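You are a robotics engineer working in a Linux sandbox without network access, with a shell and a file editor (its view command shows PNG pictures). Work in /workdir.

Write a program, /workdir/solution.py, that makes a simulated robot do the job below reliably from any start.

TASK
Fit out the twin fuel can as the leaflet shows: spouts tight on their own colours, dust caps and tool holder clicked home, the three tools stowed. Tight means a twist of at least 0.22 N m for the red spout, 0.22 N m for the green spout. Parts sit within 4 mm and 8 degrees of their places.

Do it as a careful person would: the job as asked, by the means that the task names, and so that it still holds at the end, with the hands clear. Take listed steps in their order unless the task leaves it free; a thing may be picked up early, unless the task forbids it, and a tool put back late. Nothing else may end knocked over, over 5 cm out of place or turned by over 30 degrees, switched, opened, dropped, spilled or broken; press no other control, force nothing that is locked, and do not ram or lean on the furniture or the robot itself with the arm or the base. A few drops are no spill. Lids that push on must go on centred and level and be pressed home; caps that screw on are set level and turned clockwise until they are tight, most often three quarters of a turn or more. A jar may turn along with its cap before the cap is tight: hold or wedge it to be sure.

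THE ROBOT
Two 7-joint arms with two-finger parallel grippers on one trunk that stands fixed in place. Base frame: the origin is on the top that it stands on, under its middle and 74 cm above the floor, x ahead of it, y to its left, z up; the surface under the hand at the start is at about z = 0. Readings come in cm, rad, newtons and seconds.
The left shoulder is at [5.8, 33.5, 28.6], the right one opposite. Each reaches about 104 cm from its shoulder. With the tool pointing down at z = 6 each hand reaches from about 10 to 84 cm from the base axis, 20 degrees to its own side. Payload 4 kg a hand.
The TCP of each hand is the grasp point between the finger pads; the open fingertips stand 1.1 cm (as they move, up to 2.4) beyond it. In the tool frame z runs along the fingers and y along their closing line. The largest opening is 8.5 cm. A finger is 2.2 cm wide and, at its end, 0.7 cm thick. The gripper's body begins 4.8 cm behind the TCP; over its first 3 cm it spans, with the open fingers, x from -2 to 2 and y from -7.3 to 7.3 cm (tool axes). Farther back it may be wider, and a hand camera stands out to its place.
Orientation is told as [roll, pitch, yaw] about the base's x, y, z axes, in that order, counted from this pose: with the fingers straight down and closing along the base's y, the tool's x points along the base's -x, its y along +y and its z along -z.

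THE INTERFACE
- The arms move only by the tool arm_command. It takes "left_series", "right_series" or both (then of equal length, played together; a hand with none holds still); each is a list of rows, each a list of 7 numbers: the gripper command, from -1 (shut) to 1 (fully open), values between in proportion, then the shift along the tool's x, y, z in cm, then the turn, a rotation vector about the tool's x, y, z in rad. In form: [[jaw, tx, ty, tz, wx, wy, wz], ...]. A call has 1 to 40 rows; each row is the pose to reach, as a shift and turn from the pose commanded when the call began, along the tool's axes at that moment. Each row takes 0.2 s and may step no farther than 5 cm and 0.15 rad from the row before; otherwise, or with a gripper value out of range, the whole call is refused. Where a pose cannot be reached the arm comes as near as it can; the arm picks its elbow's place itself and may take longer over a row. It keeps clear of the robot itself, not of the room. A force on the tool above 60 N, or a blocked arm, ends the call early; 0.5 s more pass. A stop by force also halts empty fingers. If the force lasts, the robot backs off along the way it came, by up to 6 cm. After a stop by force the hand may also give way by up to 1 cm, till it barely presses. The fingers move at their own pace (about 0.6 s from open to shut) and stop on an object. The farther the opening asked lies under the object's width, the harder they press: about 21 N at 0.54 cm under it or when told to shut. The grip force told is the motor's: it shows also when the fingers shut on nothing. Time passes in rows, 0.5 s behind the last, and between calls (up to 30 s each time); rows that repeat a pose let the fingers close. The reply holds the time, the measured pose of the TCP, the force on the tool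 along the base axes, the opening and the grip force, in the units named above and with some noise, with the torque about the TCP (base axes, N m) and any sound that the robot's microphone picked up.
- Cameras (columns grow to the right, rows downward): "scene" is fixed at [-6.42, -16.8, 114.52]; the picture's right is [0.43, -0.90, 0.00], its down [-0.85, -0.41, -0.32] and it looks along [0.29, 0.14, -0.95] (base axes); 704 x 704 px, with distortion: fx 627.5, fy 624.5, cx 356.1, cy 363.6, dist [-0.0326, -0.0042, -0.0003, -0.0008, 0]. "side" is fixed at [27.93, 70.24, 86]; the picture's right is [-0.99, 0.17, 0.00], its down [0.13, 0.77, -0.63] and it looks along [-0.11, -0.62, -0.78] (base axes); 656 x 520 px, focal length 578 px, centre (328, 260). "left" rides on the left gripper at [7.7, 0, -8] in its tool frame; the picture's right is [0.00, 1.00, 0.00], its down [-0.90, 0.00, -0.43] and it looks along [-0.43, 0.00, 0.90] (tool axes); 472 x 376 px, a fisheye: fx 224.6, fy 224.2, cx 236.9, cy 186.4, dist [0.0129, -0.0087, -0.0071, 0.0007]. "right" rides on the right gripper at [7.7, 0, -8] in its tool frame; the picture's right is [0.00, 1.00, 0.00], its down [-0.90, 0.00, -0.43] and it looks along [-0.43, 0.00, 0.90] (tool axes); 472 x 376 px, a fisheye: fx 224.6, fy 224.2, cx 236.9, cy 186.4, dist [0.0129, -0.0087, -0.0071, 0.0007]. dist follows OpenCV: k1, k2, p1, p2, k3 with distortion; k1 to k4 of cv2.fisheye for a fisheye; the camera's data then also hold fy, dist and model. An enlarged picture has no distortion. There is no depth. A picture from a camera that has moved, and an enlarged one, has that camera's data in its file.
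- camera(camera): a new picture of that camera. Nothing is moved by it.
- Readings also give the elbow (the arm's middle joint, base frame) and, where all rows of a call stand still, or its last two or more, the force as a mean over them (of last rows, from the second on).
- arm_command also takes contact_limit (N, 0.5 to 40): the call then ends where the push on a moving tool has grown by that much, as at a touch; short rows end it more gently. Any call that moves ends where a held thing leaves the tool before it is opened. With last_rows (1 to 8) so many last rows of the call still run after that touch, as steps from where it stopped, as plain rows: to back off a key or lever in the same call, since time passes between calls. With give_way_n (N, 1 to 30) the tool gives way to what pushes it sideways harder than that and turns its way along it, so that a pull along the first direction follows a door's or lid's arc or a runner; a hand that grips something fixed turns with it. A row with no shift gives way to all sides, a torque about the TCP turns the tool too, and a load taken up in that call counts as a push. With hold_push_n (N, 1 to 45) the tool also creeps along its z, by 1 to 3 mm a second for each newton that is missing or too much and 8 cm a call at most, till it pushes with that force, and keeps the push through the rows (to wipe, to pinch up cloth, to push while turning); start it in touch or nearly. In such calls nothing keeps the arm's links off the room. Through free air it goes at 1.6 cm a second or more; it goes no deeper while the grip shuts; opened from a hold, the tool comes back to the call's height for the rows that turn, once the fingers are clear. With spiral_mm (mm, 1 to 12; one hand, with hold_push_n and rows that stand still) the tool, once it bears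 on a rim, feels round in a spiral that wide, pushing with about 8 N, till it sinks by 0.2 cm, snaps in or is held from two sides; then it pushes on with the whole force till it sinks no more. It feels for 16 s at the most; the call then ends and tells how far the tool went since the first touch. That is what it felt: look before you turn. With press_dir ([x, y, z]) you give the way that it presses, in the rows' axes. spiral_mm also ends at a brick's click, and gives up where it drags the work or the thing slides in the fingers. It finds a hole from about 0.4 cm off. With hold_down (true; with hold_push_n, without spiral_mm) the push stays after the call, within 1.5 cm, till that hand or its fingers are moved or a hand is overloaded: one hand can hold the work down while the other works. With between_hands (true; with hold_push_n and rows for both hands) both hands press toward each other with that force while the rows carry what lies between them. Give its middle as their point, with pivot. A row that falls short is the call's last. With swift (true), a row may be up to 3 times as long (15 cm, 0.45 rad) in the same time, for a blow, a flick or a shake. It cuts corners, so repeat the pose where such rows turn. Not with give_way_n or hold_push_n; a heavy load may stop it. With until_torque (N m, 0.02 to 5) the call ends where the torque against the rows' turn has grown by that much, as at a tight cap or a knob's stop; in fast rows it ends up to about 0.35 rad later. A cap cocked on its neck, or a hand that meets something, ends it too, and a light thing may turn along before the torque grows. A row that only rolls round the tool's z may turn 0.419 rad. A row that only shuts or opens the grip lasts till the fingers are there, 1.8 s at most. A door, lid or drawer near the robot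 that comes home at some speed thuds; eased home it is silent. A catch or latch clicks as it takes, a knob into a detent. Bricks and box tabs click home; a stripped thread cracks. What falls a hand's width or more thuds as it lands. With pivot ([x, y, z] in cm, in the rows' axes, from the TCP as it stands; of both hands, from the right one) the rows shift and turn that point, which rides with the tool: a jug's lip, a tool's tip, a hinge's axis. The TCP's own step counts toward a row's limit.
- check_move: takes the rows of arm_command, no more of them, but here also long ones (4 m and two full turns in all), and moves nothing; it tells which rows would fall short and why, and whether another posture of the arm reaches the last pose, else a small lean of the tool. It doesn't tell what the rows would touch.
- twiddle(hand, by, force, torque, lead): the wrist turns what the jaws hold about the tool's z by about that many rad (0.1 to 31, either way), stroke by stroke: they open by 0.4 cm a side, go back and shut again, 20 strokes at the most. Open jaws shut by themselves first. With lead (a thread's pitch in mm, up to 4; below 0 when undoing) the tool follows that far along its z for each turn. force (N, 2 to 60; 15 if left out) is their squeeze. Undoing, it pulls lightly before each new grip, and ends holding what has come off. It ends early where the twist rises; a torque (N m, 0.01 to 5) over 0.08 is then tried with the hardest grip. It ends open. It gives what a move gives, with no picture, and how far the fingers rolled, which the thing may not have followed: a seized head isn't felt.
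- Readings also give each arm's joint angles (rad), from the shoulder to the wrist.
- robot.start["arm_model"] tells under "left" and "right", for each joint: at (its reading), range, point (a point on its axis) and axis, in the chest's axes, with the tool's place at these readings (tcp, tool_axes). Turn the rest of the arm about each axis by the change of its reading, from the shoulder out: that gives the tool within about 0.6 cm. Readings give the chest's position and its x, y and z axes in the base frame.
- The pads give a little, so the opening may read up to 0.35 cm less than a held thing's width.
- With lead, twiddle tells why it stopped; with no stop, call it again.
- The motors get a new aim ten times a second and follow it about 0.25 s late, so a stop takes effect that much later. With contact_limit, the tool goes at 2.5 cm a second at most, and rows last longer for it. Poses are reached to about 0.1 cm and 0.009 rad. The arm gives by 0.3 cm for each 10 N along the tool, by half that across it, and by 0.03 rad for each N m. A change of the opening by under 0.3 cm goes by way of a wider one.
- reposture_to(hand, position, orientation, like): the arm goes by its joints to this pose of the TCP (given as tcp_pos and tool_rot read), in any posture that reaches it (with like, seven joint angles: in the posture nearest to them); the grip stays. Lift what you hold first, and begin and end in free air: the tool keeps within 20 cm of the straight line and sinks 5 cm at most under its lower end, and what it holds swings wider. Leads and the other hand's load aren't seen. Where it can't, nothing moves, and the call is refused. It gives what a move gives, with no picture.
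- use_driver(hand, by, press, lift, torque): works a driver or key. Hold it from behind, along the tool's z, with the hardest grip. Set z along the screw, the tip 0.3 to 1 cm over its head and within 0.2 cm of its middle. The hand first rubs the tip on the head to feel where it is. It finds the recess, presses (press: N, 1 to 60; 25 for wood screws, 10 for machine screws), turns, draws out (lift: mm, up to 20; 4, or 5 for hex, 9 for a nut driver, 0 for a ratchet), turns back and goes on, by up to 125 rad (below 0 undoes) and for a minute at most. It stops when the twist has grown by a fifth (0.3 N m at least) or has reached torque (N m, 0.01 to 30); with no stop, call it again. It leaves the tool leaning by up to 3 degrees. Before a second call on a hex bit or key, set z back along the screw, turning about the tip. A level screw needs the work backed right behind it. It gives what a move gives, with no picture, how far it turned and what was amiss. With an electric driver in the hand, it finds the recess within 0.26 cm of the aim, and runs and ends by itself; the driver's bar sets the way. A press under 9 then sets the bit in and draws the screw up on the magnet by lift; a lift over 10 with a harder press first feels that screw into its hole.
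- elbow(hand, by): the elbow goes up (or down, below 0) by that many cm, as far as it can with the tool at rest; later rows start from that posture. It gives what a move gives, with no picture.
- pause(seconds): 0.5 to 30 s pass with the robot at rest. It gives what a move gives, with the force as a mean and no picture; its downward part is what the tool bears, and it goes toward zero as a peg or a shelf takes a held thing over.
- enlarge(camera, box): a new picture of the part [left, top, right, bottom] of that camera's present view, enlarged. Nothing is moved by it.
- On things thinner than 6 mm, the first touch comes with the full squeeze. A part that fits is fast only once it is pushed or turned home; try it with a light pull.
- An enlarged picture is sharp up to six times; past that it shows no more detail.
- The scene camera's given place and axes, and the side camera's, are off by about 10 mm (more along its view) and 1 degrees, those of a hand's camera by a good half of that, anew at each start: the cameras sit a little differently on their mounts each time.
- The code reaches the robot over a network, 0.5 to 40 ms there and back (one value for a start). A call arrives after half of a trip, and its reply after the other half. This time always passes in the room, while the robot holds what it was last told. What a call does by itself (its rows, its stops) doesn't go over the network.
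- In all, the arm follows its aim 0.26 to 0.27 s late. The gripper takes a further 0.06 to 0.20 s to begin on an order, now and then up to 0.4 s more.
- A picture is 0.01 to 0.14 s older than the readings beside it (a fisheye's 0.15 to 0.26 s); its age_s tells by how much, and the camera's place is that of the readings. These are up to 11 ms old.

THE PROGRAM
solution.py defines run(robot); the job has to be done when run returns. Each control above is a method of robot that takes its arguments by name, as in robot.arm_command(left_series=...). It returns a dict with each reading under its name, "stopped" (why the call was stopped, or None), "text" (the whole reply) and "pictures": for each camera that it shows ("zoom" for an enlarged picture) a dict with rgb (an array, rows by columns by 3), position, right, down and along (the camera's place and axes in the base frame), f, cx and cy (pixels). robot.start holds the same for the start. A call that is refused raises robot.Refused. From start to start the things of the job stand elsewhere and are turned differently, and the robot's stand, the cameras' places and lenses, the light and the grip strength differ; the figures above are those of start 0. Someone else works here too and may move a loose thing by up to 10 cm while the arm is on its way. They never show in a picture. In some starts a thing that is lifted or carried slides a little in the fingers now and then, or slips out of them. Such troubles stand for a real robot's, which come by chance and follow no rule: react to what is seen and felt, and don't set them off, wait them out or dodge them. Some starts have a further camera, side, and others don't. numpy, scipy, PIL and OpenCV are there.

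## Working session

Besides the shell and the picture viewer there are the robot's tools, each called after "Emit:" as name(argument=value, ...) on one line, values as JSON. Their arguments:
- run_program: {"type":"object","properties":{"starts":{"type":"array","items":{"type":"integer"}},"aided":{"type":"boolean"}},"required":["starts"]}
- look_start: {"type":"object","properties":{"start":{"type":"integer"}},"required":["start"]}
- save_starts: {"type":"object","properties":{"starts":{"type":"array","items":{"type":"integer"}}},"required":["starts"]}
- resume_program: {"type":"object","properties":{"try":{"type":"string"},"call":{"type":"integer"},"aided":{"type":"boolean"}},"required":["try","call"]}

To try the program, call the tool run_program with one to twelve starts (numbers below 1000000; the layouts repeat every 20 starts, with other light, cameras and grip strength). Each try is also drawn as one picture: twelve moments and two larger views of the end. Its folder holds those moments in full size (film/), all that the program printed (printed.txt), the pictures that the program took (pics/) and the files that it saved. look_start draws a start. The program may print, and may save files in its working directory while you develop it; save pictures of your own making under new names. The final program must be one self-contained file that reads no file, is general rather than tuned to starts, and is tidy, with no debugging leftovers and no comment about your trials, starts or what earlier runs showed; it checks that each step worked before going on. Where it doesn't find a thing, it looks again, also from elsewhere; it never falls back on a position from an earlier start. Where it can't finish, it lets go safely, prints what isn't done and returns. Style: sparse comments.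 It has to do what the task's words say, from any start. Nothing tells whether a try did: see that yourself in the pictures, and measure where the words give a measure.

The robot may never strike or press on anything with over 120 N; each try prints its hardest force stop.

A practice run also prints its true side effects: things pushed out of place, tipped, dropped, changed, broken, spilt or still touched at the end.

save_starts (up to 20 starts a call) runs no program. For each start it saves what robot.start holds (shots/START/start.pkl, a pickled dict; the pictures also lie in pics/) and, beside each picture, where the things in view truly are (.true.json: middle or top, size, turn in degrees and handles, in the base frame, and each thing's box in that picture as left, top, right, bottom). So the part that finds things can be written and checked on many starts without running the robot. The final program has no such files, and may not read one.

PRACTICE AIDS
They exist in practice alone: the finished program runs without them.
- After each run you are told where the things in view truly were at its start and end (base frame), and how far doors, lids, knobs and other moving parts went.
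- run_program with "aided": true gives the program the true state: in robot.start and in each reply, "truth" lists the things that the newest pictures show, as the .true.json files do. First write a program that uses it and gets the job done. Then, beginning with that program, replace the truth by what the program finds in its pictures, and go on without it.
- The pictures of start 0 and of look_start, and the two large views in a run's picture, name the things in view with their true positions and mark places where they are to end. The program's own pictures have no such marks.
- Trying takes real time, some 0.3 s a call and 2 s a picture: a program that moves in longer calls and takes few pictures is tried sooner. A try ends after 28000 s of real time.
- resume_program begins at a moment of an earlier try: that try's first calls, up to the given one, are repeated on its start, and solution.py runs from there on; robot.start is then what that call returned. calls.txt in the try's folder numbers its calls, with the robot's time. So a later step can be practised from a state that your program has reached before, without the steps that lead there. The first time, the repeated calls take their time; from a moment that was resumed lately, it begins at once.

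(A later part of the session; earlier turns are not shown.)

```bash
cd /workdir && cat src/70_job.py
```

```text
# ---------------------------------------------------------------- the job

LIFT = 12.0
LOOK_HEIGHT = 4.5
EASING = np.array([0.9, 0.7, 0.5, 0.35, 0.2, 0.05, -0.1, -0.3, -0.6, -1.0, -1.5])
SCREW_PUSH, TIGHTENING_PUSH = 8, 13
TWIST_AIM, TWIST_ENOUGH = 0.4, 0.3
TIGHTENING = 0.3
CAN_LEEWAY = 4.2


class Step:
    """A part, its seat on the can, and how far above the seat the two first meet."""

    def __init__(self, thing, seat, entry):
        self.thing, self.seat, self.entry = thing, seat, entry
        self.attempts = 0
        self.brought = self.fast = False
        self.offset = np.zeros(2)


class Job:
    def __init__(self, robot):
        self.room = room = Room()
        self.hands = Hand(robot, room, "left", 1), Hand(robot, room, "right", -1)
        self.hands[0].other, self.hands[1].other = self.hands[::-1]
        self.scout = Scout(room, *self.hands)
        self.unseen = room.add("unseen things", UNSEEN, None, np.eye(4))
        self.wall, self.leaflet = room.add("wall", WALL), room.add("leaflet", LEAFLET)
        self.can = room.add("can", CAN)
        self.can_home = None
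        self.trays = [room.add("blue tray", BLUE_TRAY, "blue"), room.add("tool tray", TOOL_TRAY, "beige")]
        self.steps = []
        for name, shape, colour, height, entry in (
                ("sealing ring", RING, "black", 16.75, 2.45),
                ("strainer", STRAINER, "white", 16.38, 2.85),
                ("spout", SPOUT, None, 17.4, 2.6),
                ("dust cap", CAP, None, 25.85, 1.55)):
            for side, x in NECK_X.items():
                thing = room.add(f"{name} of the {side} side", shape, colour or side)
                self.steps.append(Step(thing, shift(x, 0, height), entry))
        for name, shape, colour, seat, entry in (
                ("tool holder", HOLDER, "black", shift(), 6.7),
                ("wedge", WEDGE, "orange", shift(0, 0, 3.0), 6.8),
                ("crayon", CRAYON, "blue", shift(4.5, 0, 3.05), 6.75),
                ("spanner", SPANNER, "black", shift(-4.5, 0, 0.65), 9.15)):
            self.steps.append(Step(room.add(name, shape, colour), HOLDER_SEAT @ seat, entry))

    def run(self):
        try:
            self.persist(self.survey)
            for step in self.steps:
                self.persist(self.install, step)
            self.persist(self.put_back, tries=3)
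        except Trouble as trouble:
            print("Giving up:", trouble)
        for hand in self.hands:
            try:
                self.withdraw(hand)
                if hand.held:
                    self.set_down(hand, next(step for step in self.steps if step.thing is hand.held))
                hand.park()
            except Trouble as trouble:
                print(f"The {hand.name} hand is not clear:", trouble)
        missing = [step.thing.name for step in self.steps if step.thing.seat is None]
        print("Not fitted: " + ", ".join(missing) if missing else "The can is fitted out.")

    def persist(self, action, *arguments, tries=8):
        for remaining in reversed(range(tries)):
            try:
                for hand in self.hands:
                    self.withdraw(hand)
                return action(*arguments)
            except Trouble as trouble:
                if not remaining:
                    raise
                print("Trying again:", trouble)

    def withdraw(self, hand):
        """Straight up from among the things; empty fingers open first."""
        if not hand.held and hand.gap < 0.5:
            hand.open(3.0)
        lifts = np.arange(0, 16.0)
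        free = self.room.clearance(hand.tool_balls(shift(z=lifts) @ hand.pose), floor=TRAVEL_FLOOR)
        height = lifts[np.argmax(np.minimum(free, 1.0))]
        if height:
            hand.rise(height)

    def survey(self):
        scout, views = self.scout, []
        for stations in (STATIONS, MORE_STATIONS):
            views += scout.wide_views(stations)
            if scout.identify(self.can, views):
                break
        else:
            raise Trouble("the can is nowhere to be seen")
        for hand in self.hands:
            scout.calibrate(hand, self.can, views)
        self.can_home = self.can.pose
        scout.find_furniture(self.wall, self.leaflet, views)
        things = self.trays + sorted((step.thing for step in self.steps),
                                     key=lambda thing: -np.prod(thing.shape.high - thing.shape.low))
        for thing in things:
            thing.put(None)
        missing = [thing for thing in things if not scout.identify(thing, views)]
        if missing:
            views += scout.wide_views(MORE_STATIONS)
            for thing in missing:
                scout.identify(thing, views)
        self.unseen.put(None)

    def install(self, step):
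        """Takes the step up from wherever its part now is."""
        thing = step.thing
        step.attempts += 1
        self.find_can()
        hand = next((hand for hand in self.hands if hand.held), None)
        if hand and step.attempts % 4 == 0:
            self.set_down(hand, step)
            hand = None
        if not hand:
            self.locate(step)
        if hand or not self.mounted(step):
            hand = self.place(hand or self.fetch(step), step)
        if thing.shape is SPOUT and not step.fast:
            self.run_down(step)
            hand = self.tighten(step)
        if hand and not self.glance(hand, step):
            self.locate(step)
            if not self.sits(step, 0.5, 0.15):
                step.fast = False
                raise Trouble(f"the {thing.name} does not sit in its place")
        thing.seat = step.seat if step.fast else inv(self.can.pose) @ thing.pose
        thing.put(self.can.pose @ thing.seat)
        self.can.riders.append(thing)

    # Looking

    def lose_can(self):
        self.can.put(None)
        self.unseen.put(shift(z=7))
        raise Trouble("the can is not where it was")

    def find_can(self):
        if self.can.pose is None:
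            self.scout.seek(self.can)
            self.unseen.put(None)
            if self.can_strayed()[0] > CAN_LEEWAY + 1.5:
                self.can_home = self.can.pose

    def can_strayed(self):
        """How far the can is shifted and turned from where it stood."""
        can, home = self.can, self.can_home
        return norm(can.middle() - can.middle(home)), angle_between(can.pose[:3, 0], home[:3, 0])

    def locate(self, step):
        """Makes sure of where the part is; one that was brought to its seat is looked for there."""
        thing = step.thing
        if step.brought:
            thing.put(None)
            if not self.scout.inspect(self.can):
                self.lose_can()
            thing.put(shift(z=0.3) @ self.can.pose @ step.seat)
        doubtful = step.attempts > 1 or step.brought or thing.shape in (HOLDER, WEDGE, CRAYON, SPANNER)
        if thing.pose is None or doubtful and not self.scout.inspect(thing):
            step.brought = step.fast = False
            self.scout.seek(thing)

    def seat_near(self, step, pose):
        """The part's seat, turned as much like the pose as its shape allows."""
        seat = self.can.pose @ step.seat
        if step.thing.shape.round:
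            return aligned(pose, seat)
        frames = spins_of(step.thing.shape, seat)
        return frames[(frames[:, :3, 0] @ pose[:3, 0]).argmax()]

    def sits(self, step, distance, angle, height=0.0):
        thing = step.thing
        seat = self.seat_near(step, thing.pose)
        off = thing.middle() - thing.middle(seat)
        off[2] -= np.clip(off[2], 0, height)
        return norm(off) < distance and norm(vector_of(inv(seat) @ thing.pose)[3:]) < angle

    def mounted(self, step):
        """Whether the part is on its seat as well as bringing it there again would make it."""
        if step.thing.shape is SPOUT:
            return self.sits(step, 0.7, 0.15, 1.0)
        return self.sits(step, 0.5, 0.15) and (step.fast or step.thing.shape not in (CAP, HOLDER))

    def can_views(self, hand, step):
        mouth = carry(self.can.pose @ step.seat, np.array([[0, 0, step.entry - 0.7]]))[0]
        return [hand.picture(round_about(mouth, 4.5)), self.can_view(hand)]

    def can_view(self, hand):
        return hand.picture(carry(self.can.pose, grid([-14, 14], [-11, 7], [16])))

    def glance(self, hand, step):
        """Whether the hand that has just let go sees the part in its place."""
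        thing, can = step.thing, self.can
        views = [self.scout.picture_of(hand, thing, thing.pose, 1.5), self.can_view(hand)]
        if thing.shape is SPOUT:
            dragged = turn_about(can.pose @ step.seat, span(0.18, 0.015) - 0.15) @ can.pose
            can.put(favourite(self.room, can, views, dragged, 0.25))
        if not self.scout.confirm(can, views, 0.6):
            return False
        seat = self.seat_near(step, thing.pose)
        fit = Fit(self.room, thing, views, seat, shift(*thing.middle(seat)), np.repeat([0.25, 0.05], 3))
        thing.put(fit.pose)
        return fit.support > 0.65 and self.sits(step, 0.33, 0.11)

    # Planning

    def present_grip(self, hand):
        grip = Grip(np.eye(4), hand.width, 0.0, 0.0)
        grip.pose = inv(hand.hold)
        return grip

    def ways_in(self, hand, step, grips, slacks=(0.3,)):
        """How the hand can bring the part to within a slack of its seat with each of the grips."""
        frames = compose(shift(z=slacks), spins_of(step.thing.shape, self.can.pose @ step.seat))
        return reaches(hand, step.thing, frames, grips, (0.9,), step.entry + LOOK_HEIGHT)

    def reachable(self, step):
        grips = [COLLAR_GRIP] if step.thing.shape is SPOUT else grips_of(step.thing.shape)
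        return any(any(self.ways_in(hand, step, grips)) for hand in self.hands)

    def picks(self, thing, height, grips=None, swings=STILL, frames=None):
        """Hands, grips and reaches with which the thing can be picked up, the best first."""
        grips = grips or grips_of(thing.shape)
        frames = spins_of(thing.shape, thing.pose) if frames is None else frames
        picks = [(hand, grip, reach) for hand in self.hands for grip, reach in
                 zip(grips, reaches(hand, thing, frames, grips, (2.0, 1.1), height, swings)) if reach]
        return sorted(picks, key=lambda pick: pick[1].cost + pick[2].cost)

    def handover(self, giver, step, given, ways):
        """The cheapest grip with which the other hand can take the part, and their meeting."""
        options = [(grip.cost + way.cost + 2 * grip.lean ** 2, grip) for grip, way in ways.items() if way]
        for _, grip in sorted(options, key=lambda option: option[0])[:8]:
            takes = passable(step.thing.shape, given, grip)
            met = len(takes) and meeting(giver, giver.other, given.pose, takes)
            if met:
                return grip, met
        return None

    def landing(self, hand, thing, grip, rests):
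        """How the hand can set the thing down on a free spot, in the first of the rests that works."""
        spots = grid(np.arange(18, 56, 4.0), np.arange(-40, 46, 4.0), [0.0], [0.0])
        size = norm(thing.shape.high - thing.shape.low) / 2
        free = self.room.clearance(spots[:, None], [thing], size + 4, -np.inf) - size
        spots = spots[np.argsort(norm(spots[:, :2] - (38, 0), axis=1) / 10 - free)[:6], :3]
        for rest, slack in itertools.product(rests, (0.3, 0.8, 1.6)):
            spins = spins_of(thing.shape, rest)[:2]
            frames = compose(shift(*spots.T) @ shift(z=slack), turn("z", ring_of(12)), np.array([rest, *spins]))
            reach, = reaches(hand, thing, frames, [grip], (1.1,), LIFT)
            if reach:
                return reach
        return None

    def choose(self, step):
        """The best pick: straight to the seat, else by the other hand, else by way of the table."""
        thing = step.thing
        grips, picks = grips_of(thing.shape), self.picks(thing, LIFT)
        ways = {hand: dict(zip(grips, self.ways_in(hand, step, grips))) for hand in self.hands}
        direct = {(hand, grip, reach): grip.cost + reach.cost + ways[hand][grip].cost
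                  for hand, grip, reach in picks if ways[hand][grip]}
        if min(direct.values(), default=np.inf) > 3.5:
            for hand, grip, reach in picks[:60]:
                if self.handover(hand, step, grip, ways[hand.other]):
                    return hand, grip, reach
        if direct:
            return min(direct, key=direct.get)
        for rest in rests_of(thing.shape):
            for hand, grip, reach in picks[:20]:
                if self.landing(hand, thing, grip, [rest]):
                    return hand, grip, reach
        raise Trouble(f"no hand can bring the {thing.name} to its place")

    # Picking up and setting down

    def fetch(self, step):
        thing = step.thing
        if not step.brought and not self.reachable(step):
            self.make_room(step)
        wedged = self.astride(thing)
        if wedged is None:
            hand, grip, reach = self.choose(step)
            self.grasp(hand, thing, grip, reach)
        else:
            hand = self.pry(thing, wedged)
        if step.brought and self.resists(hand):
            step.fast = thing.shape in (CAP, HOLDER)
            self.let_go(hand)
            raise Trouble(f"the {thing.name} does not come out of its seat")
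        step.brought = step.fast = False
        hand.rise(1.5, 0.5)
        hand.rest(1.5)
        if thing.shape in (RING, STRAINER, CAP) and hand.force[2] < -0.8:
            hand.move(shift(z=-1.5) @ hand.pose, 0.2, contact_limit=3)
            self.let_go(hand)
            raise Trouble(f"something clings to the {thing.name}")
        hand.rise(LIFT - 1.5)
        hand.rest()
        self.scout.feel(hand)
        return hand

    def astride(self, thing):
        """For a cap that is wedged over a tray's rim, its frame with y toward the tray's inside."""
        for tray in self.trays:
            if thing.shape is CAP and tray.pose is not None and tilt_of(thing.pose) < 0.4:
                local = (inv(tray.pose) @ thing.pose)[:3, 3]
                margins = tray.shape.high - np.abs(local)
                axis = margins[:2].argmin()
                if -0.7 < margins[axis] < 1.2 and margins[2] > 0.2:
                    x, y = -np.sign(local[axis]) * tray.pose[:2, axis]
                    return aligned(turn("z", np.arctan2(-x, y)), thing.pose)
        return None

    def pry(self, thing, frame):
        """Takes the wedged cap and levers it over its foot, which holds the tray down."""
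        foot = frame @ shift(y=thing.shape.high[1]) @ turn("y", np.pi / 2)
        picks = self.picks(thing, LIFT, None, turn_about(foot, [0, -0.25, -0.5]), frame @ turn("z", ring_of(2)))
        if not picks:
            raise Trouble(f"the {thing.name} is wedged where no hand can free it")
        hand, grip, reach = picks[0]
        self.grasp(hand, thing, grip, reach)
        for _ in range(4):
            self.push_round(hand, 8, foot, np.linspace(-0.03, -0.14, 5))
        return hand

    def resists(self, hand):
        """Whether the held thing stays put under a light pull."""
        hand.rest()
        return bool(hand.move(shift(z=0.8) @ hand.pose, 0.08, contact_limit=3.5))

    def grasp(self, hand, thing, grip, reach):
        scout = self.scout
        planned, hold = thing.pose, inv(reach.pose) @ thing.pose
        hand.other.park()
        hand.open(reach.opening)
        hand.travel(reach.joints)
        views = []
        for height in (reach.height, 3.5):
            hand.glide(shift(z=height) @ thing.pose @ inv(hold))
            hand.rest()
            views.append(scout.picture_of(hand, thing, thing.pose, 1.5))
            if not (scout.confirm(thing, views[-1:], 1.2) and scout.confirm(thing, views, 0.15)):
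                thing.put(None)
                raise Trouble(f"the {thing.name} is not where it was")
            if norm(thing.middle() - thing.middle(planned)) > 0.8:
                raise Trouble(f"the {thing.name} has moved")
        goal = thing.pose @ inv(hold)
        hand.settle(shift(z=3.5) @ goal, within=0.08)
        if hand.move(goal, 0.4, contact_limit=6) and hand.pose[2, 3] > goal[2, 3] + 0.2:
            raise Trouble(f"the fingers touched on the way to the {thing.name}")
        hand.settle(goal)
        self.take(hand, thing, grip, thing.pose)

    def take(self, hand, thing, grip, pose):
        hold = inv(hand.pose) @ pose
        hand.shut()
        if abs(hand.gap - grip.width) > 0.25 + 0.05 * grip.width:
            hand.open(grip.width + 1.1)
            raise Trouble(f"the fingers missed the {thing.name}")
        if thing.shape.round:
            hold = hold @ turn("z", np.arctan2(-hold[1, 0], hold[1, 1]))
        centre = hold if thing.shape.round else hold @ grip.pose
        hand.held, hand.hold, hand.width = thing, shift(y=-centre[1, 3]) @ hold, hand.gap
        thing.put(None)

    def let_go(self, hand, height=7):
        thing, pose = hand.held, hand.held_pose()
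        hand.open(hand.width + 1.0)
        thing.put(pose)
        hand.rise(height)
        hand.rest()

    def set_down(self, hand, step):
        thing = hand.held
        rests = [*rests_of(thing.shape), resting(thing.shape, DOWN @ hand.hold)]
        reach = self.landing(hand, thing, self.present_grip(hand), rests)
        if not reach:
            raise Trouble(f"there is no spot to set the {thing.name} down")
        step.brought = False
        hand.other.park()
        hand.travel(reach.joints)
        hand.glide(shift(z=1.5) @ reach.pose)
        hand.settle(shift(z=1.5) @ reach.pose, within=0.1)
        hand.move(shift(z=-1.8) @ reach.pose, 0.2, contact_limit=3)
        self.let_go(hand, LIFT)

    def regrip(self, hand, step):
        self.set_down(hand, step)
        return self.fetch(step)

    def pass_over(self, giver, step):
        """Gives the part to the other hand, if that can take it to its seat."""
        thing, taker = step.thing, giver.other
        grips = grips_of(thing.shape)
        ways = dict(zip(grips, self.ways_in(taker, step, grips)))
        plan = self.handover(giver, step, self.present_grip(giver), ways)
        if not plan:
            return None
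        grip, (giving, taking, take) = plan
        taker.park()
        giver.travel(giving)
        taker.open(grip.width + 2)
        taker.travel(taking)
        taker.rest()
        self.scout.feel(giver, taker)
        goal = giver.held_pose() @ take
        taker.glide(goal @ shift(z=-2.5))
        taker.settle(goal @ shift(z=-2.5), within=0.06)
        taker.move(goal, 0.4, contact_limit=6)
        taker.settle(goal)
        self.take(taker, thing, grip, giver.held_pose())
        giver.open(giver.width + 2)
        giver.glide(giver.pose @ BACK)
        giver.rest()
        self.scout.feel(taker, giver)
        giver.park()
        return taker

    def make_room(self, step):
        """Shifts the can a little, so that the remaining seats can be reached."""
        can, start = self.can, self.can.pose
        remaining = self.steps[self.steps.index(step):]
        goals = shift(*circle(CAN_LEEWAY, 0, step=9)[:, :3].T) @ self.can_home
        free = self.room.clearance(placed(goals, CAN.balls()), [can, *can.riders], 20.0, -np.inf)
        counts = np.zeros(len(goals))
        for number in np.flatnonzero(free > 0.3):
            can.put(goals[number])
            counts[number] = self.reachable(step) and sum(map(self.reachable, remaining))
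        can.put(start)
        if not counts.any():
            raise Trouble(f"the seat of the {step.thing.name} is out of reach")
        self.move_can(goals[np.argmax(counts + 0.01 * free)])

    def put_back(self):
        """Brings the can back if the work has shifted or turned it far."""
        self.find_can()
        distance, angle = self.can_strayed()
        if distance > CAN_LEEWAY + 0.4 or angle > 0.42:
            self.move_can(self.can_home)

    def move_can(self, pose):
        picks = self.picks(self.can, 7.0)
        if not picks:
            raise Trouble("no hand reaches the can's handle")
        hand, grip, reach = picks[0]
        self.grasp(hand, self.can, grip, reach)
        goal = pose @ inv(hand.hold)
        try:
            hand.rise(0.8, 0.3)
            hand.glide(shift(z=0.8) @ goal, 0.4)
            hand.move(goal, 0.2, contact_limit=6)
        except Slipped:
            self.lose_can()
        finally:
            if hand.held:
                self.let_go(hand)
        if not self.scout.inspect(self.can):
            self.lose_can()

    # Fitting

    def place(self, hand, step):
        """Puts the held part on its seat, changing hands or grips where it has to."""
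        for _ in range(4):
            way, = self.ways_in(hand, step, [self.present_grip(hand)], (0.3, 0.65))
            if way:
                break
            hand = self.pass_over(hand, step) or self.regrip(hand, step)
        else:
            raise Trouble(f"the {step.thing.name} sits badly in the fingers")
        self.bring(hand, step, way)
        try:
            if step.thing.shape in (CAP, HOLDER):
                self.click(hand, step)
            else:
                self.insert(hand, step, 1.3 if step.thing.shape is SPOUT else max(0.9, 0.2 * step.entry))
        finally:
            if hand.held and self.height_of(hand, step) < step.entry:
                self.let_go(hand)
        return hand

    def aim(self, hand, step, height):
        """The tool's pose with the held part this far above its seat."""
        return shift(*step.offset, height) @ self.seat_near(step, hand.held_pose()) @ inv(hand.hold)

    def height_of(self, hand, step):
        return hand.held_pose()[2, 3] - step.seat[2, 3]

    def bring(self, hand, step, way):
        """Brings the held part just above its seat, measured and lined up."""
        hand.other.park()
        hand.travel(way.joints)
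        step.brought, views = True, []
        for height in (step.entry + LOOK_HEIGHT, step.entry + 1.2):
            hand.glide(self.aim(hand, step, height))
            hand.rest()
            self.scout.feel(hand)
            views += self.can_views(hand, step)
            if not self.scout.confirm(self.can, views, 0.3 if views[2:] else 1.2):
                self.lose_can()
        hand.settle(self.aim(hand, step, step.entry + 1.2), hand.hold[:3, 3], 0.06)

    def push(self, hand, force, steps=np.zeros((4, 6)), **options):
        return hand.send(steps, hold_push_n=force, press_dir=(-hand.pose[2, :3]).tolist(), **options)

    def push_round(self, hand, force, frame, angles):
        """Turns the tool about the frame's z axis while it pushes down."""
        poses = inv(hand.pose) @ turn_about(frame, angles) @ hand.pose
        self.push(hand, force, [vector_of(pose) for pose in poses])

    def lower(self, hand, step, height, force=4):
        """Straight down till the part is this far above its seat or touches; tells how far it is."""
        hand.move(shift(z=height - self.height_of(hand, step)) @ hand.pose, 0.2, contact_limit=force)
        return self.height_of(hand, step)

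    def ease_in(self, hand, step, enough):
        """Down in small steps, each lined up anew; tells whether the part got past the mouth."""
        for height in step.entry + EASING:
            if height < enough or hand.move(self.aim(hand, step, height), 0.2, contact_limit=2.5):
                break
        return self.height_of(hand, step) < step.entry - 0.45

    def back_out(self, hand, step, reason):
        above = shift(z=step.entry + 1.2 - self.height_of(hand, step)) @ hand.pose
        if not hand.move(above, 0.3, contact_limit=4) and step.thing.shape is RING:
            hand.rest()
            self.scout.feel(hand)
            lean = hand.held_pose()[:2, 2]
            caught = -lean if norm(lean) > 0.04 else hand.pose[:2, 1] * (-1) ** step.attempts
            caught = caught / norm(caught)
            step.offset += caught * (0.12 - step.offset @ caught)
        raise Trouble(f"the {step.thing.name} {reason}")

    def insert(self, hand, step, enough):
        """Lowers the part, feeling for the way in where it catches."""
        if self.ease_in(hand, step, enough) and self.lower(hand, step, -0.3) < enough:
            return
        if step.thing.shape is not RING:
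            self.push(hand, 6, spiral_mm=3)
            if self.height_of(hand, step) < enough or self.lower(hand, step, -0.3, 6) < enough:
                return
        self.back_out(hand, step, "catches on its way in")

    def click(self, hand, step):
        heard = hand.heard
        self.insert(hand, step, 0.9)
        for force in (12, 18):
            self.push(hand, force, np.zeros((6, 6)))
            if hand.heard > heard:
                break
        else:
            self.push(hand, 1, np.zeros((8, 6)))
            if not self.resists(hand):
                self.back_out(hand, step, "does not click home")
        step.fast = True

    def take_spout(self, step, grips, swings=STILL):
        """Grips the spout that stands on its neck."""
        picks = self.picks(step.thing, LIFT, grips, swings)
        if not picks:
            raise Trouble(f"no hand can turn the {step.thing.name}")
        hand, grip, reach = picks[0]
        self.grasp(hand, step.thing, grip, reach)
        return hand

    def run_down(self, step):
        """Screws the spout down by its collar, stroke by stroke, until it bears on the ring."""
        hand = self.take_spout(step, [COLLAR_GRIP])
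        try:
            turned = 0.0
            while turned < 36:
                ahead = self.free_roll(hand, 1)
                turned += max(ahead, 1.0)
                self.push(hand, SCREW_PUSH)
                pace = 0.2 if self.height_of(hand, step) > 0.45 else 0.1
                if not self.roll(hand, ahead, pace, hold_push_n=SCREW_PUSH, until_torque=0.17):
                    self.wind_back(hand, step)
                elif self.height_of(hand, step) < 0.45:
                    return
                else:
                    self.roll(hand, -self.free_roll(hand, -1), 0.2, hold_push_n=2)
            if self.height_of(hand, step) > 0.45:
                raise Trouble(f"the thread of the {step.thing.name} does not take")
        finally:
            if hand.held:
                self.let_go(hand)

    def twist(self, hand, axis):
        """The torque about the axis that acts on the tool, in N m."""
        lever = (hand.pose[:3, 3] - axis[:3, 3]) / 100
        return (hand.torque + np.cross(lever, hand.force)) @ axis[:3, 2]

    def tighten(self, step):
        """Takes the spout by its wide nut and turns it in small steps, measuring the twist."""
        last_resort = Grip(shift(z=8.3), 2.5, 0.0, 3.1, 20)
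        swings = turn_about(step.thing.pose, np.linspace(0, -TIGHTENING, 3))
        hand = self.take_spout(step, [*NUT_GRIPS, last_resort], swings)
        axis, twists = self.can.pose @ step.seat, []
        try:
            self.push(hand, TIGHTENING_PUSH)
            for _ in range(round(TIGHTENING / 0.03)):
                self.push_round(hand, TIGHTENING_PUSH, axis, [-0.015, -0.03, -0.03, -0.03])
                twists.append(self.twist(hand, axis))
                hand.rest()
                twists.append(self.twist(hand, axis))
                if len(twists) > 2 and np.mean(twists[-2:]) > TWIST_AIM:
                    break
            self.push(hand, 2)
        finally:
            if hand.held:
                self.let_go(hand, LIFT)
        if np.mean(twists[-2:]) < TWIST_AIM and sorted(twists)[-3] < TWIST_ENOUGH:
            raise Trouble(f"the {step.thing.name} does not come tight")
        step.fast = True
        return hand

    def wind_back(self, hand, step):
        """Takes a new grip on the spout, as far back as the wrist goes."""
        thing, angle = hand.held, self.free_roll(hand, -1)
        self.push(hand, 2)
        pose = shift(z=self.height_of(hand, step)) @ self.can.pose @ step.seat
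        hand.open(3.6)
        thing.put(pose)
        self.roll(hand, -angle)
        goal = aligned(hand.pose, pose @ COLLAR_GRIP.pose)
        hand.glide(goal)
        hand.settle(goal, within=0.05)
        self.take(hand, thing, COLLAR_GRIP, pose)

    def free_roll(self, hand, sign):
        """How far the tool can roll about its own axis."""
        angles = sign * np.arange(0.2, 5.7, 0.2)
        balls = placed(hand.pose @ turn("z", angles), gripper_balls(3.6))
        good = self.room.clearance(balls) > 0.3
        good &= hand.side * sign * hand.joints[6] + np.abs(angles) < 2.8
        return 0.2 * np.cumprod(good).sum()

    def roll(self, hand, angle, pace=0.4, **options):
        count = int(abs(angle) / pace) + 1
        for done in range(0, count, 36):
            shares = np.arange(1, min(count - done, 36) + 1) / count
            stopped = hand.send([[0, 0, 0, 0, 0, angle * share] for share in (*shares, shares[-1])],
                                **options)["stopped"]
            if stopped:
                return stopped
        return None


def run(robot):
    Job(robot).run()
```

```bash
cd /workdir && cat src/50_hands.py src/60_plans.py
```

```text
# ---------------------------------------------------------------- hands

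class Hand:
    """One arm with its gripper and camera."""

    def __init__(self, robot, room, name, side):
        self.robot, self.room, self.name, self.side = robot, room, name, side
        self.other = None
        self.jaw = 1.0
        self.held = self.hold = self.width = None
        self.heard = 0
        self.lens = Lens(robot.start["pictures"][name])
        self.random = np.random.default_rng(0)
        self.read(robot.start)
        self.lens.nominal = inv(self.pose) @ camera_pose(robot.start["pictures"][name])

    def read(self, reply):
        key = self.name + "_"
        self.pose = shift(*reply[key + "tcp_pos"])
        self.pose[:3, :3] = Rotation.from_euler("xyz", reply[key + "tool_rot"]).as_matrix()
        self.pose = self.pose @ DOWN
        self.joints = np.array(reply[key + "joint angles"], float)
        self.gap = reply[key + "finger_gap"]
        self.force = np.array(reply.get(key + "mean force", reply[key + "contact_force"]), float)
        self.torque = np.array(reply[key + "torque"], float)

    def call(self, control, **arguments):
        try:
            reply = getattr(self.robot, control)(**arguments)
        except self.robot.Refused as refusal:
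            raise Refusal(f"{control} was refused: {refusal}") from None
        self.read(reply)
        self.other.read(reply)
        self.heard += any(sound in reply["text"].partition("heard:")[2] for sound in ("click", "snap"))
        for hand in (self, self.other):
            if hand.held and hand.gap < min(0.3, 0.5 * hand.width):
                thing, hand.held = hand.held, None
                thing.last_place = hand.pose[:3, 3]
                raise Slipped(f"the {thing.name} left the fingers")
        return reply

    def held_pose(self):
        return self.pose @ self.hold

    def pads(self):
        return self.pose @ shift(z=fingertip(self.gap) - 0.9)

    def rest(self, seconds=0.5):
        return self.call("pause", seconds=seconds)

    def send(self, steps, **options):
        rows = [[self.jaw, *map(float, step)] for step in steps]
        return self.call("arm_command", **{self.name + "_series": rows}, **options)

    def move(self, goal, pace=1.5, **options):
        """Goes straight to the pose, pace cm a row. Tells why it stopped, if it did."""
        while True:
            way = vector_of(inv(self.pose) @ goal)
            count = int(max(norm(way[:3]) / pace, norm(way[3:]) / 0.09)) + 1
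            shares = np.arange(1, min(count, 40) + 1)[:, None] / count
            reply = self.send(shares * way, **options)
            if "out of reach" in reply["text"]:
                raise Trouble(f"the {self.name} arm fell short")
            if reply["stopped"] or count <= 40:
                return reply["stopped"]

    def glide(self, goal, pace=1.5):
        """A straight move through free air."""
        stopped = self.move(goal, pace)
        if stopped:
            raise Trouble(f"the {self.name} hand was stopped: {stopped}")

    def rise(self, height, pace=1.0):
        self.glide(shift(z=height) @ self.pose, pace)

    def settle(self, goal, point=(0, 0, 0), within=0.03):
        """Takes up the joints' play until a point of the tool is where the goal has it."""
        point = shift(*point)
        for gain in (1.0, 0.8, 0.7, 0.6, 0.5):
            error = vector_of(inv(self.pose @ point) @ goal @ point)
            if norm(error[:3]) < within and norm(error[3:]) < within / 4:
                return
            self.glide(self.pose @ point @ motion(gain * error) @ inv(point))

    def open(self, gap):
        self.jaw = float(np.clip(2 * gap / OPEN - 1, -1, 1))
        self.held = None
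        self.send(np.zeros((1, 6)))

    def shut(self):
        self.jaw = -1.0
        self.send(np.zeros((1, 6)))

    def balls(self):
        upper, fore, _ = arm_balls(self.side, self.joints)
        return np.vstack([upper, fore, self.tool_balls(self.pose)])

    def tool_balls(self, poses):
        balls = gripper_balls(max(self.gap, 0.0))
        if self.held:
            balls = np.vstack([balls, placed(self.hold, self.held.shape.balls())])
        return placed(poses, balls)

    def link_clearance(self, joints):
        """Room left round the arm's links, and between them and the gripper."""
        upper, fore, tool = arm_balls(self.side, joints)
        own = gap_between(upper, placed(tool, gripper_balls(OPEN)[::2]))
        return np.minimum(own, self.room.clearance(np.concatenate([upper, fore], -2)))

    def clearance(self, joints):
        upper, fore, tool = arm_balls(self.side, joints)
        balls = self.tool_balls(tool)
        whole = np.concatenate([upper, fore, balls], -2)
        return np.minimum.reduce([self.room.clearance(whole, floor=TRAVEL_FLOOR),
                                  gap_between(upper, balls),
                                  gap_between(whole, self.other.balls()) - 2])

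    def best_postures(self, *stages):
        """For each series of poses, the posture at its first pose that suits all, and its cost."""
        joints = [postures(self.side, poses) for poses in stages]
        cost = np.max([strain(self.side, q) for q in joints], 0)
        for a, b in zip(joints, joints[1:]):
            cost[np.abs(a - b).max(-1) > 1.2] = np.inf
        cost += 0.08 * np.abs(joints[0] - self.joints).max(-1)
        rows = np.arange(len(cost))[:, None]
        best = np.argsort(cost, 1)[:, :6]
        cost, joints = cost[rows, best], [q[rows, best] for q in joints]
        for q in joints:
            good = np.isfinite(cost)
            if good.any():
                free = self.link_clearance(q[good])
                cost[good] += np.where(free > 0.5, 0.05 * (4 - free) ** 2, np.inf)
        return joints[0][rows[:, 0], cost.argmin(1)], cost.min(1)

    def route(self, goal, margin=2.0):
        """Joint angles to pass through so that the arm keeps clear of everything."""
        start = self.joints
        ends = np.array([start, goal])
        at_ends = self.clearance(ends) - 0.15

        def clear(joints):
            away = np.abs(joints[:, None] - ends).max(-1)
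            return self.clearance(joints) >= np.minimum((at_ends + 4 * away).min(1), margin)

        def joined(a, b):
            joints = np.linspace(a, b, int(np.abs(b - a).max() / 0.025) + 2)
            return clear(joints[::6]).all() and clear(joints).all()

        def length(*path):
            return sum(norm((b - a) * [2, 2, 1.5, 1.5, 1, 1, 0.5]) for a, b in zip(path, path[1:]))

        if joined(start, goal):
            return [goal]
        first, last = [], []
        for spread in (0.2, 0.3, 0.45, 0.6, 0.8, 1.0):
            shares = np.clip(self.random.uniform(-0.3, 1.3, (120, 1)), 0, 1)
            vias = start + shares * (goal - start) + self.random.normal(0, spread, (120, 7))
            vias = np.clip(vias, JOINT_LOW + 0.2, JOINT_HIGH - 0.2)
            for via in sorted(vias[clear(vias)], key=lambda q: length(start, q, goal))[:40]:
                leaves, arrives = joined(start, via), joined(via, goal)
                if leaves and arrives:
                    return [via, goal]
                first += [via] * bool(leaves)
                last += [via] * bool(arrives)
            pairs = sorted(itertools.product(first, last), key=lambda p: length(start, *p, goal))
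            for a, b in pairs[:40]:
                if joined(a, b):
                    return [a, b, goal]
        raise NoWay(f"no free way for the {self.name} arm")

    def swing(self, goal, splits=3):
        """One straight move of the joints, in parts where the tool would stray."""
        start = self.joints
        poses = forward(self.side, np.linspace(start, goal, 21))[2]
        path = poses[:, :3, 3]
        strays = norm(path - np.linspace(path[0], path[-1], 21), axis=1).max()
        sinks = min(path[0, 2], path[-1, 2]) - path[:, 2].min()
        if strays < 10 and sinks < 2.5:
            angles = Rotation.from_matrix((poses[-1] @ DOWN)[:3, :3]).as_euler("xyz")
            try:
                reply = self.call("reposture_to", hand=self.name, position=path[-1].tolist(),
                                  orientation=angles.tolist(), like=goal.tolist())
                if reply["stopped"]:
                    raise Trouble(f"the {self.name} arm was stopped: {reply['stopped']}")
                return np.abs(self.joints - goal).max() < 0.15
            except Refusal:
                splits -= 1
        if splits < 0:
            for pose in poses[5::5]:
                self.glide(pose)
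            return np.abs(self.joints - goal).max() < 0.4
        return self.swing((start + goal) / 2, splits) and self.swing(goal, splits)

    def travel(self, goal):
        """Goes by the joints to a posture, round whatever is in the way."""
        pose = forward(self.side, goal)[2]
        for _ in range(4):
            all(self.swing(joints) for joints in self.route(goal))
            if np.abs(self.pose - pose).max() < 0.5 and np.abs(self.joints - goal)[4:].max() < 1:
                return
        raise Trouble(f"the {self.name} arm does not take the posture asked for")

    def park(self):
        poses = shift(24, 56 * self.side, 42) @ turn("z", ring_of(8)) @ DOWN
        if norm(self.pose[:3, 3] - poses[0, :3, 3]) > 2:
            joints, cost = self.best_postures(poses)
            self.travel(joints[cost.argmin()])

    def picture(self, points):
        """An enlarged picture that holds these points."""
        pixels = self.lens.pixels(carry(inv(self.pose), points))
        width, height = self.lens.size
        low, high = np.clip([pixels.min(0), pixels.max(0)], 0, (width, height))
        size = np.clip((high - low).max() + 16, 80, height)
        corner = np.clip((low + high - size) / 2, 0, (width - size, height - size))
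        box = [int(value) for value in (*corner, *(corner + size))]
        picture = self.robot.enlarge(camera=self.name, box=box)["pictures"]["zoom"]
        robot_balls = np.vstack([placed(self.pose, np.vstack([finger_balls(self.gap), PALM_BALLS])),
                                 placed(self.other.pose, gripper_balls(self.other.gap)),
                                 *arm_balls(self.other.side, self.other.joints)[:2]])
        carried = {hand.held: hand.held_pose() for hand in (self, self.other) if hand.held}
        return View(picture, self.lens, robot_balls, carried)

    def viewpoints(self, target, eyes):
        """Postures that look at the target from each eye, past the fingers, and their costs."""
        ahead = (target - eyes) / norm(target - eyes, axis=1, keepdims=True)
        frames = (shift(*eyes.T) @ turn("z", np.arctan2(ahead[:, 1], ahead[:, 0]))
                  @ turn("y", np.arccos(ahead[:, 2])))
        tool = turn("z", ring_of(8)) @ turn("y", 0.12) @ shift(*-self.lens.pose()[:3, 3])
        poses = compose(frames, tool)
        joints, cost = self.best_postures(poses)
        free = self.room.clearance(self.tool_balls(poses), floor=TRAVEL_FLOOR - 1)
        cost = np.where(free > 2.5, cost + 0.1 * (4 - free), np.inf).reshape(len(eyes), -1)
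        best = np.arange(len(eyes)), cost.argmin(1)
        return joints.reshape(len(eyes), -1, 7)[best], cost[best]
# ---------------------------------------------------------------- grips

class Grip:
    """The tool's pose in a thing's frame, with the width between the pads."""

    def __init__(self, frame, width, lean, depth, cost=0.0):
        self.pose = frame @ turn("y", lean) @ DOWN @ shift(z=depth - fingertip(width))
        self.width, self.lean, self.cost = width, lean, cost


COLLAR_GRIP = Grip(shift(z=8.3), 2.5, 0.0, 3.1)
NUT_GRIPS = [Grip(shift(z=1.7), 4.9, a, 0.8, 4 + 0.5 * abs(a))
             for a in np.radians(span(135, 15)) if abs(a) > 0.7]


@functools.cache
def grips_of(shape):
    """Ways to hold a thing; lean 0 is from its top, along its axis."""
    slight = np.radians(span(45, 15))
    steep = np.radians(span(135, 15))
    both = (np.eye(4), turn("z", np.pi))
    if shape is CAN:
        return [Grip(shift(0, 2.1, 20.6) @ side, 2.0, a, 0.9, 3 * a * a) for side in both for a in slight]
    if shape is RING:
        return [Grip(shift(z=0.3), 5.2, a, depth, 3 * a * a + 5 * (0.5 - depth))
                for depth in (0.5, 0.22) for a in slight]
    if shape is STRAINER:
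        return ([Grip(shift(z=3.22), 3.8, a, 0.55, 3 * a * a) for a in np.radians(span(60, 15))]
                + [Grip(shift(z=3.22), 3.8, a, 0.9, 8) for a in steep if 1.1 < abs(a) < 1.9]
                + [Grip(shift(z=0.8), 2.6, np.pi + a, 0.8, 8) for a in slight])
    if shape is CAP:
        return [Grip(shift(z=1.3), 2.5, a, 0.9, 3 * a * a) for a in steep]
    if shape is SPOUT:
        leaning = [Grip(shift(z=8.3), 2.5, a, 1.6, 0.5 + 3 * a * a) for a in slight if a]
        return [COLLAR_GRIP, *leaning, *NUT_GRIPS]
    if shape is HOLDER:
        return [Grip(shift(x, 0, 8.8) @ side, 3.18, a, 0.9, 3 * a * a + 0.1 * abs(x))
                for x in (0, -3, 3) for side in both for a in np.radians(span(90, 15))]
    if shape is WEDGE:
        edgewise = [Grip(shift(z=z) @ side @ turn("z", np.pi / 2), 5.18, a, 0.7,
                         0.5 * np.cos(a) ** 2 + 0.1 * abs(z - 6))
                    for z in (6.0, 9.7) for side in both for a in steep]
        return edgewise + [Grip(shift(z=9.7) @ side, 2.2, a, 0.9, a * a)
                           for side in both for a in slight]
    if shape is CRAYON:
        return [Grip(shift(z=z), 1.58, a, 0.75, 0.5 * np.sin(2 * a) ** 2 + 0.5 * (0.4 < a < 1.2))
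                for z in (4.2, 5.2, 9.5) for a in steep]
    across = [Grip(shift(z=z) @ side @ turn("z", np.pi / 2), 0.8, a, depth,
                   0.5 * np.cos(a) ** 2 + 0.15 * (11.5 - z) + 6 * (0.8 - depth))
              for z, depth in ((7.5, 0.8), (9.5, 0.8), (11.5, 0.8), (9.5, 0.5), (11.5, 0.5))
              for side in both for a in steep if 0.9 < abs(a) < 2.2]
    return across + [Grip(shift(-1.8, 0, SPANNER_HEAD) @ side, 2.2, a, 0.9, a * a)
                     for side in both for a in slight]


def spins_of(shape, pose):
    """Turns about its own axis that leave a thing as it is, as far as a grip can use them."""
    if not shape.round:
        return pose @ turn("z", ring_of(2 if shape is WEDGE else 1))
    if abs(pose[2, 2]) > 0.9:
        return pose @ turn("z", ring_of(24))
    level = np.arctan2(pose[2, 1], pose[2, 0])
    return pose @ turn("z", [level, level + np.pi])


class Reach:
    """How an arm comes down on a grip's pose: from the posture above it, with this opening."""

    def __init__(self, pose, height, joints, opening, cost):
        self.pose, self.height, self.joints = pose, height, joints
        self.opening, self.cost = opening, cost


def reaches(hand, thing, frames, grips, openings, height, swings=STILL):
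    """For each grip the best way to it among the thing's frames, or None.

    swings are the motions of the gripped thing for which the hand needs room.
    """
    found = []
    for grip in grips:
        swung = swings[:, None] @ frames @ grip.pose
        poses = swung[0]
        cost, opening = np.full(len(poses), np.inf), np.zeros(len(poses))
        housing = hand.room.clearance(placed(swung, HOUSING_BALLS), horizon=2.0).min(0)
        good = np.flatnonzero(housing > 0.05)
        for number, extra in enumerate(openings if len(good) else ()):
            gap = min(grip.width + extra, OPEN)
            way = shift(z=np.r_[0, 0.7, 1.5, 3:height:2.0, height])[:, None] @ poses[good]
            free = hand.room.clearance(placed(way, gripper_balls(gap)), [thing], 1.0)
            shut = hand.room.clearance(placed(swung[:, good], finger_balls(grip.width)), [thing], 1.0)
            value = 0.3 * number + 3 * (1 - free[1:].min(0)) ** 2 + 0.1 * (2 - housing[good]) ** 2
            value[np.minimum(free.min(0), shut.min(0)) < 0.04] = np.inf
            better = value < cost[good]
            cost[good[better]], opening[good[better]] = value[better], gap
        good = np.flatnonzero(np.isfinite(cost))
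        found.append(None)
        if len(good):
            joints, strained = hand.best_postures(shift(z=height) @ poses[good], *swung[:, good])
            total = cost[good] + strained
            best = total.argmin()
            if np.isfinite(total[best]):
                found[-1] = Reach(poses[good[best]], height, joints[best], opening[good[best]], total[best])
    return found


BACK = shift(z=-7)


def passable(shape, given, taken):
    """Poses of the second grip that leave room for the first hand's fingers."""
    poses = (turn("z", ring_of(4)) if shape.round else STILL) @ taken.pose
    ways = shift(z=-np.array([0, 1.5, 3, 5]))
    leaving = placed(given.pose @ ways, gripper_balls(given.width + 2)).reshape(-1, 4)
    holding = placed(given.pose, gripper_balls(given.width))
    coming = placed(poses[:, None] @ ways, gripper_balls(taken.width + 2))
    free = np.minimum(gap_between(coming, holding).min(1),
                      gap_between(placed(poses, gripper_balls(taken.width)), leaving))
    return poses[free > 1.0]


def meeting(giver, taker, given, takes):
    """Where two hands can pass a thing: their postures and the second hand's grip pose."""
    places = shift(*np.array([(36, 0, 40), (44, 0, 44), (38, 12, 40), (38, -12, 40)]).T)
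    spins = turn("z", ring_of(8))
    tips = np.vstack([turn("y", [0.03]), compose(spins, turn("y", [0.76, 1.54]))])
    frames = compose(places, tips, spins) @ shift(*-takes[0, :3, 3])

    def side(hand, poses, stages):
        joints, cost = hand.best_postures(*(poses @ stage for stage in stages))
        free = hand.room.clearance(placed(poses, gripper_balls(OPEN)), horizon=8.0)
        return joints, np.where(free > 4, cost + 0.03 * (8 - free) ** 2, np.inf)

    giving, giving_cost = side(giver, frames @ given, (np.eye(4), BACK))
    usable = np.argsort(giving_cost)[:min(200, np.isfinite(giving_cost).sum())]
    if not len(usable):
        return None
    frame, take = grid(usable, np.arange(len(takes))).T
    taking, cost = side(taker, frames[frame] @ takes[take], (BACK, np.eye(4)))
    cost += giving_cost[frame]
    for best in np.argsort(cost)[:min(40, np.isfinite(cost).sum())]:
        pair = ((giver, giving[frame[best]]), (taker, taking[best]))
        links = [np.vstack(arm_balls(hand.side, joints)[:2]) for hand, joints in pair]
        tools = [placed(forward(hand.side, joints)[2], HOUSING_BALLS) for hand, joints in pair]
        if min(gap_between(links[0], np.vstack([links[1], tools[1]])),
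               gap_between(links[1], tools[0])) > 8:
            return pair[0][1], pair[1][1], takes[take[best]]
    return None
```

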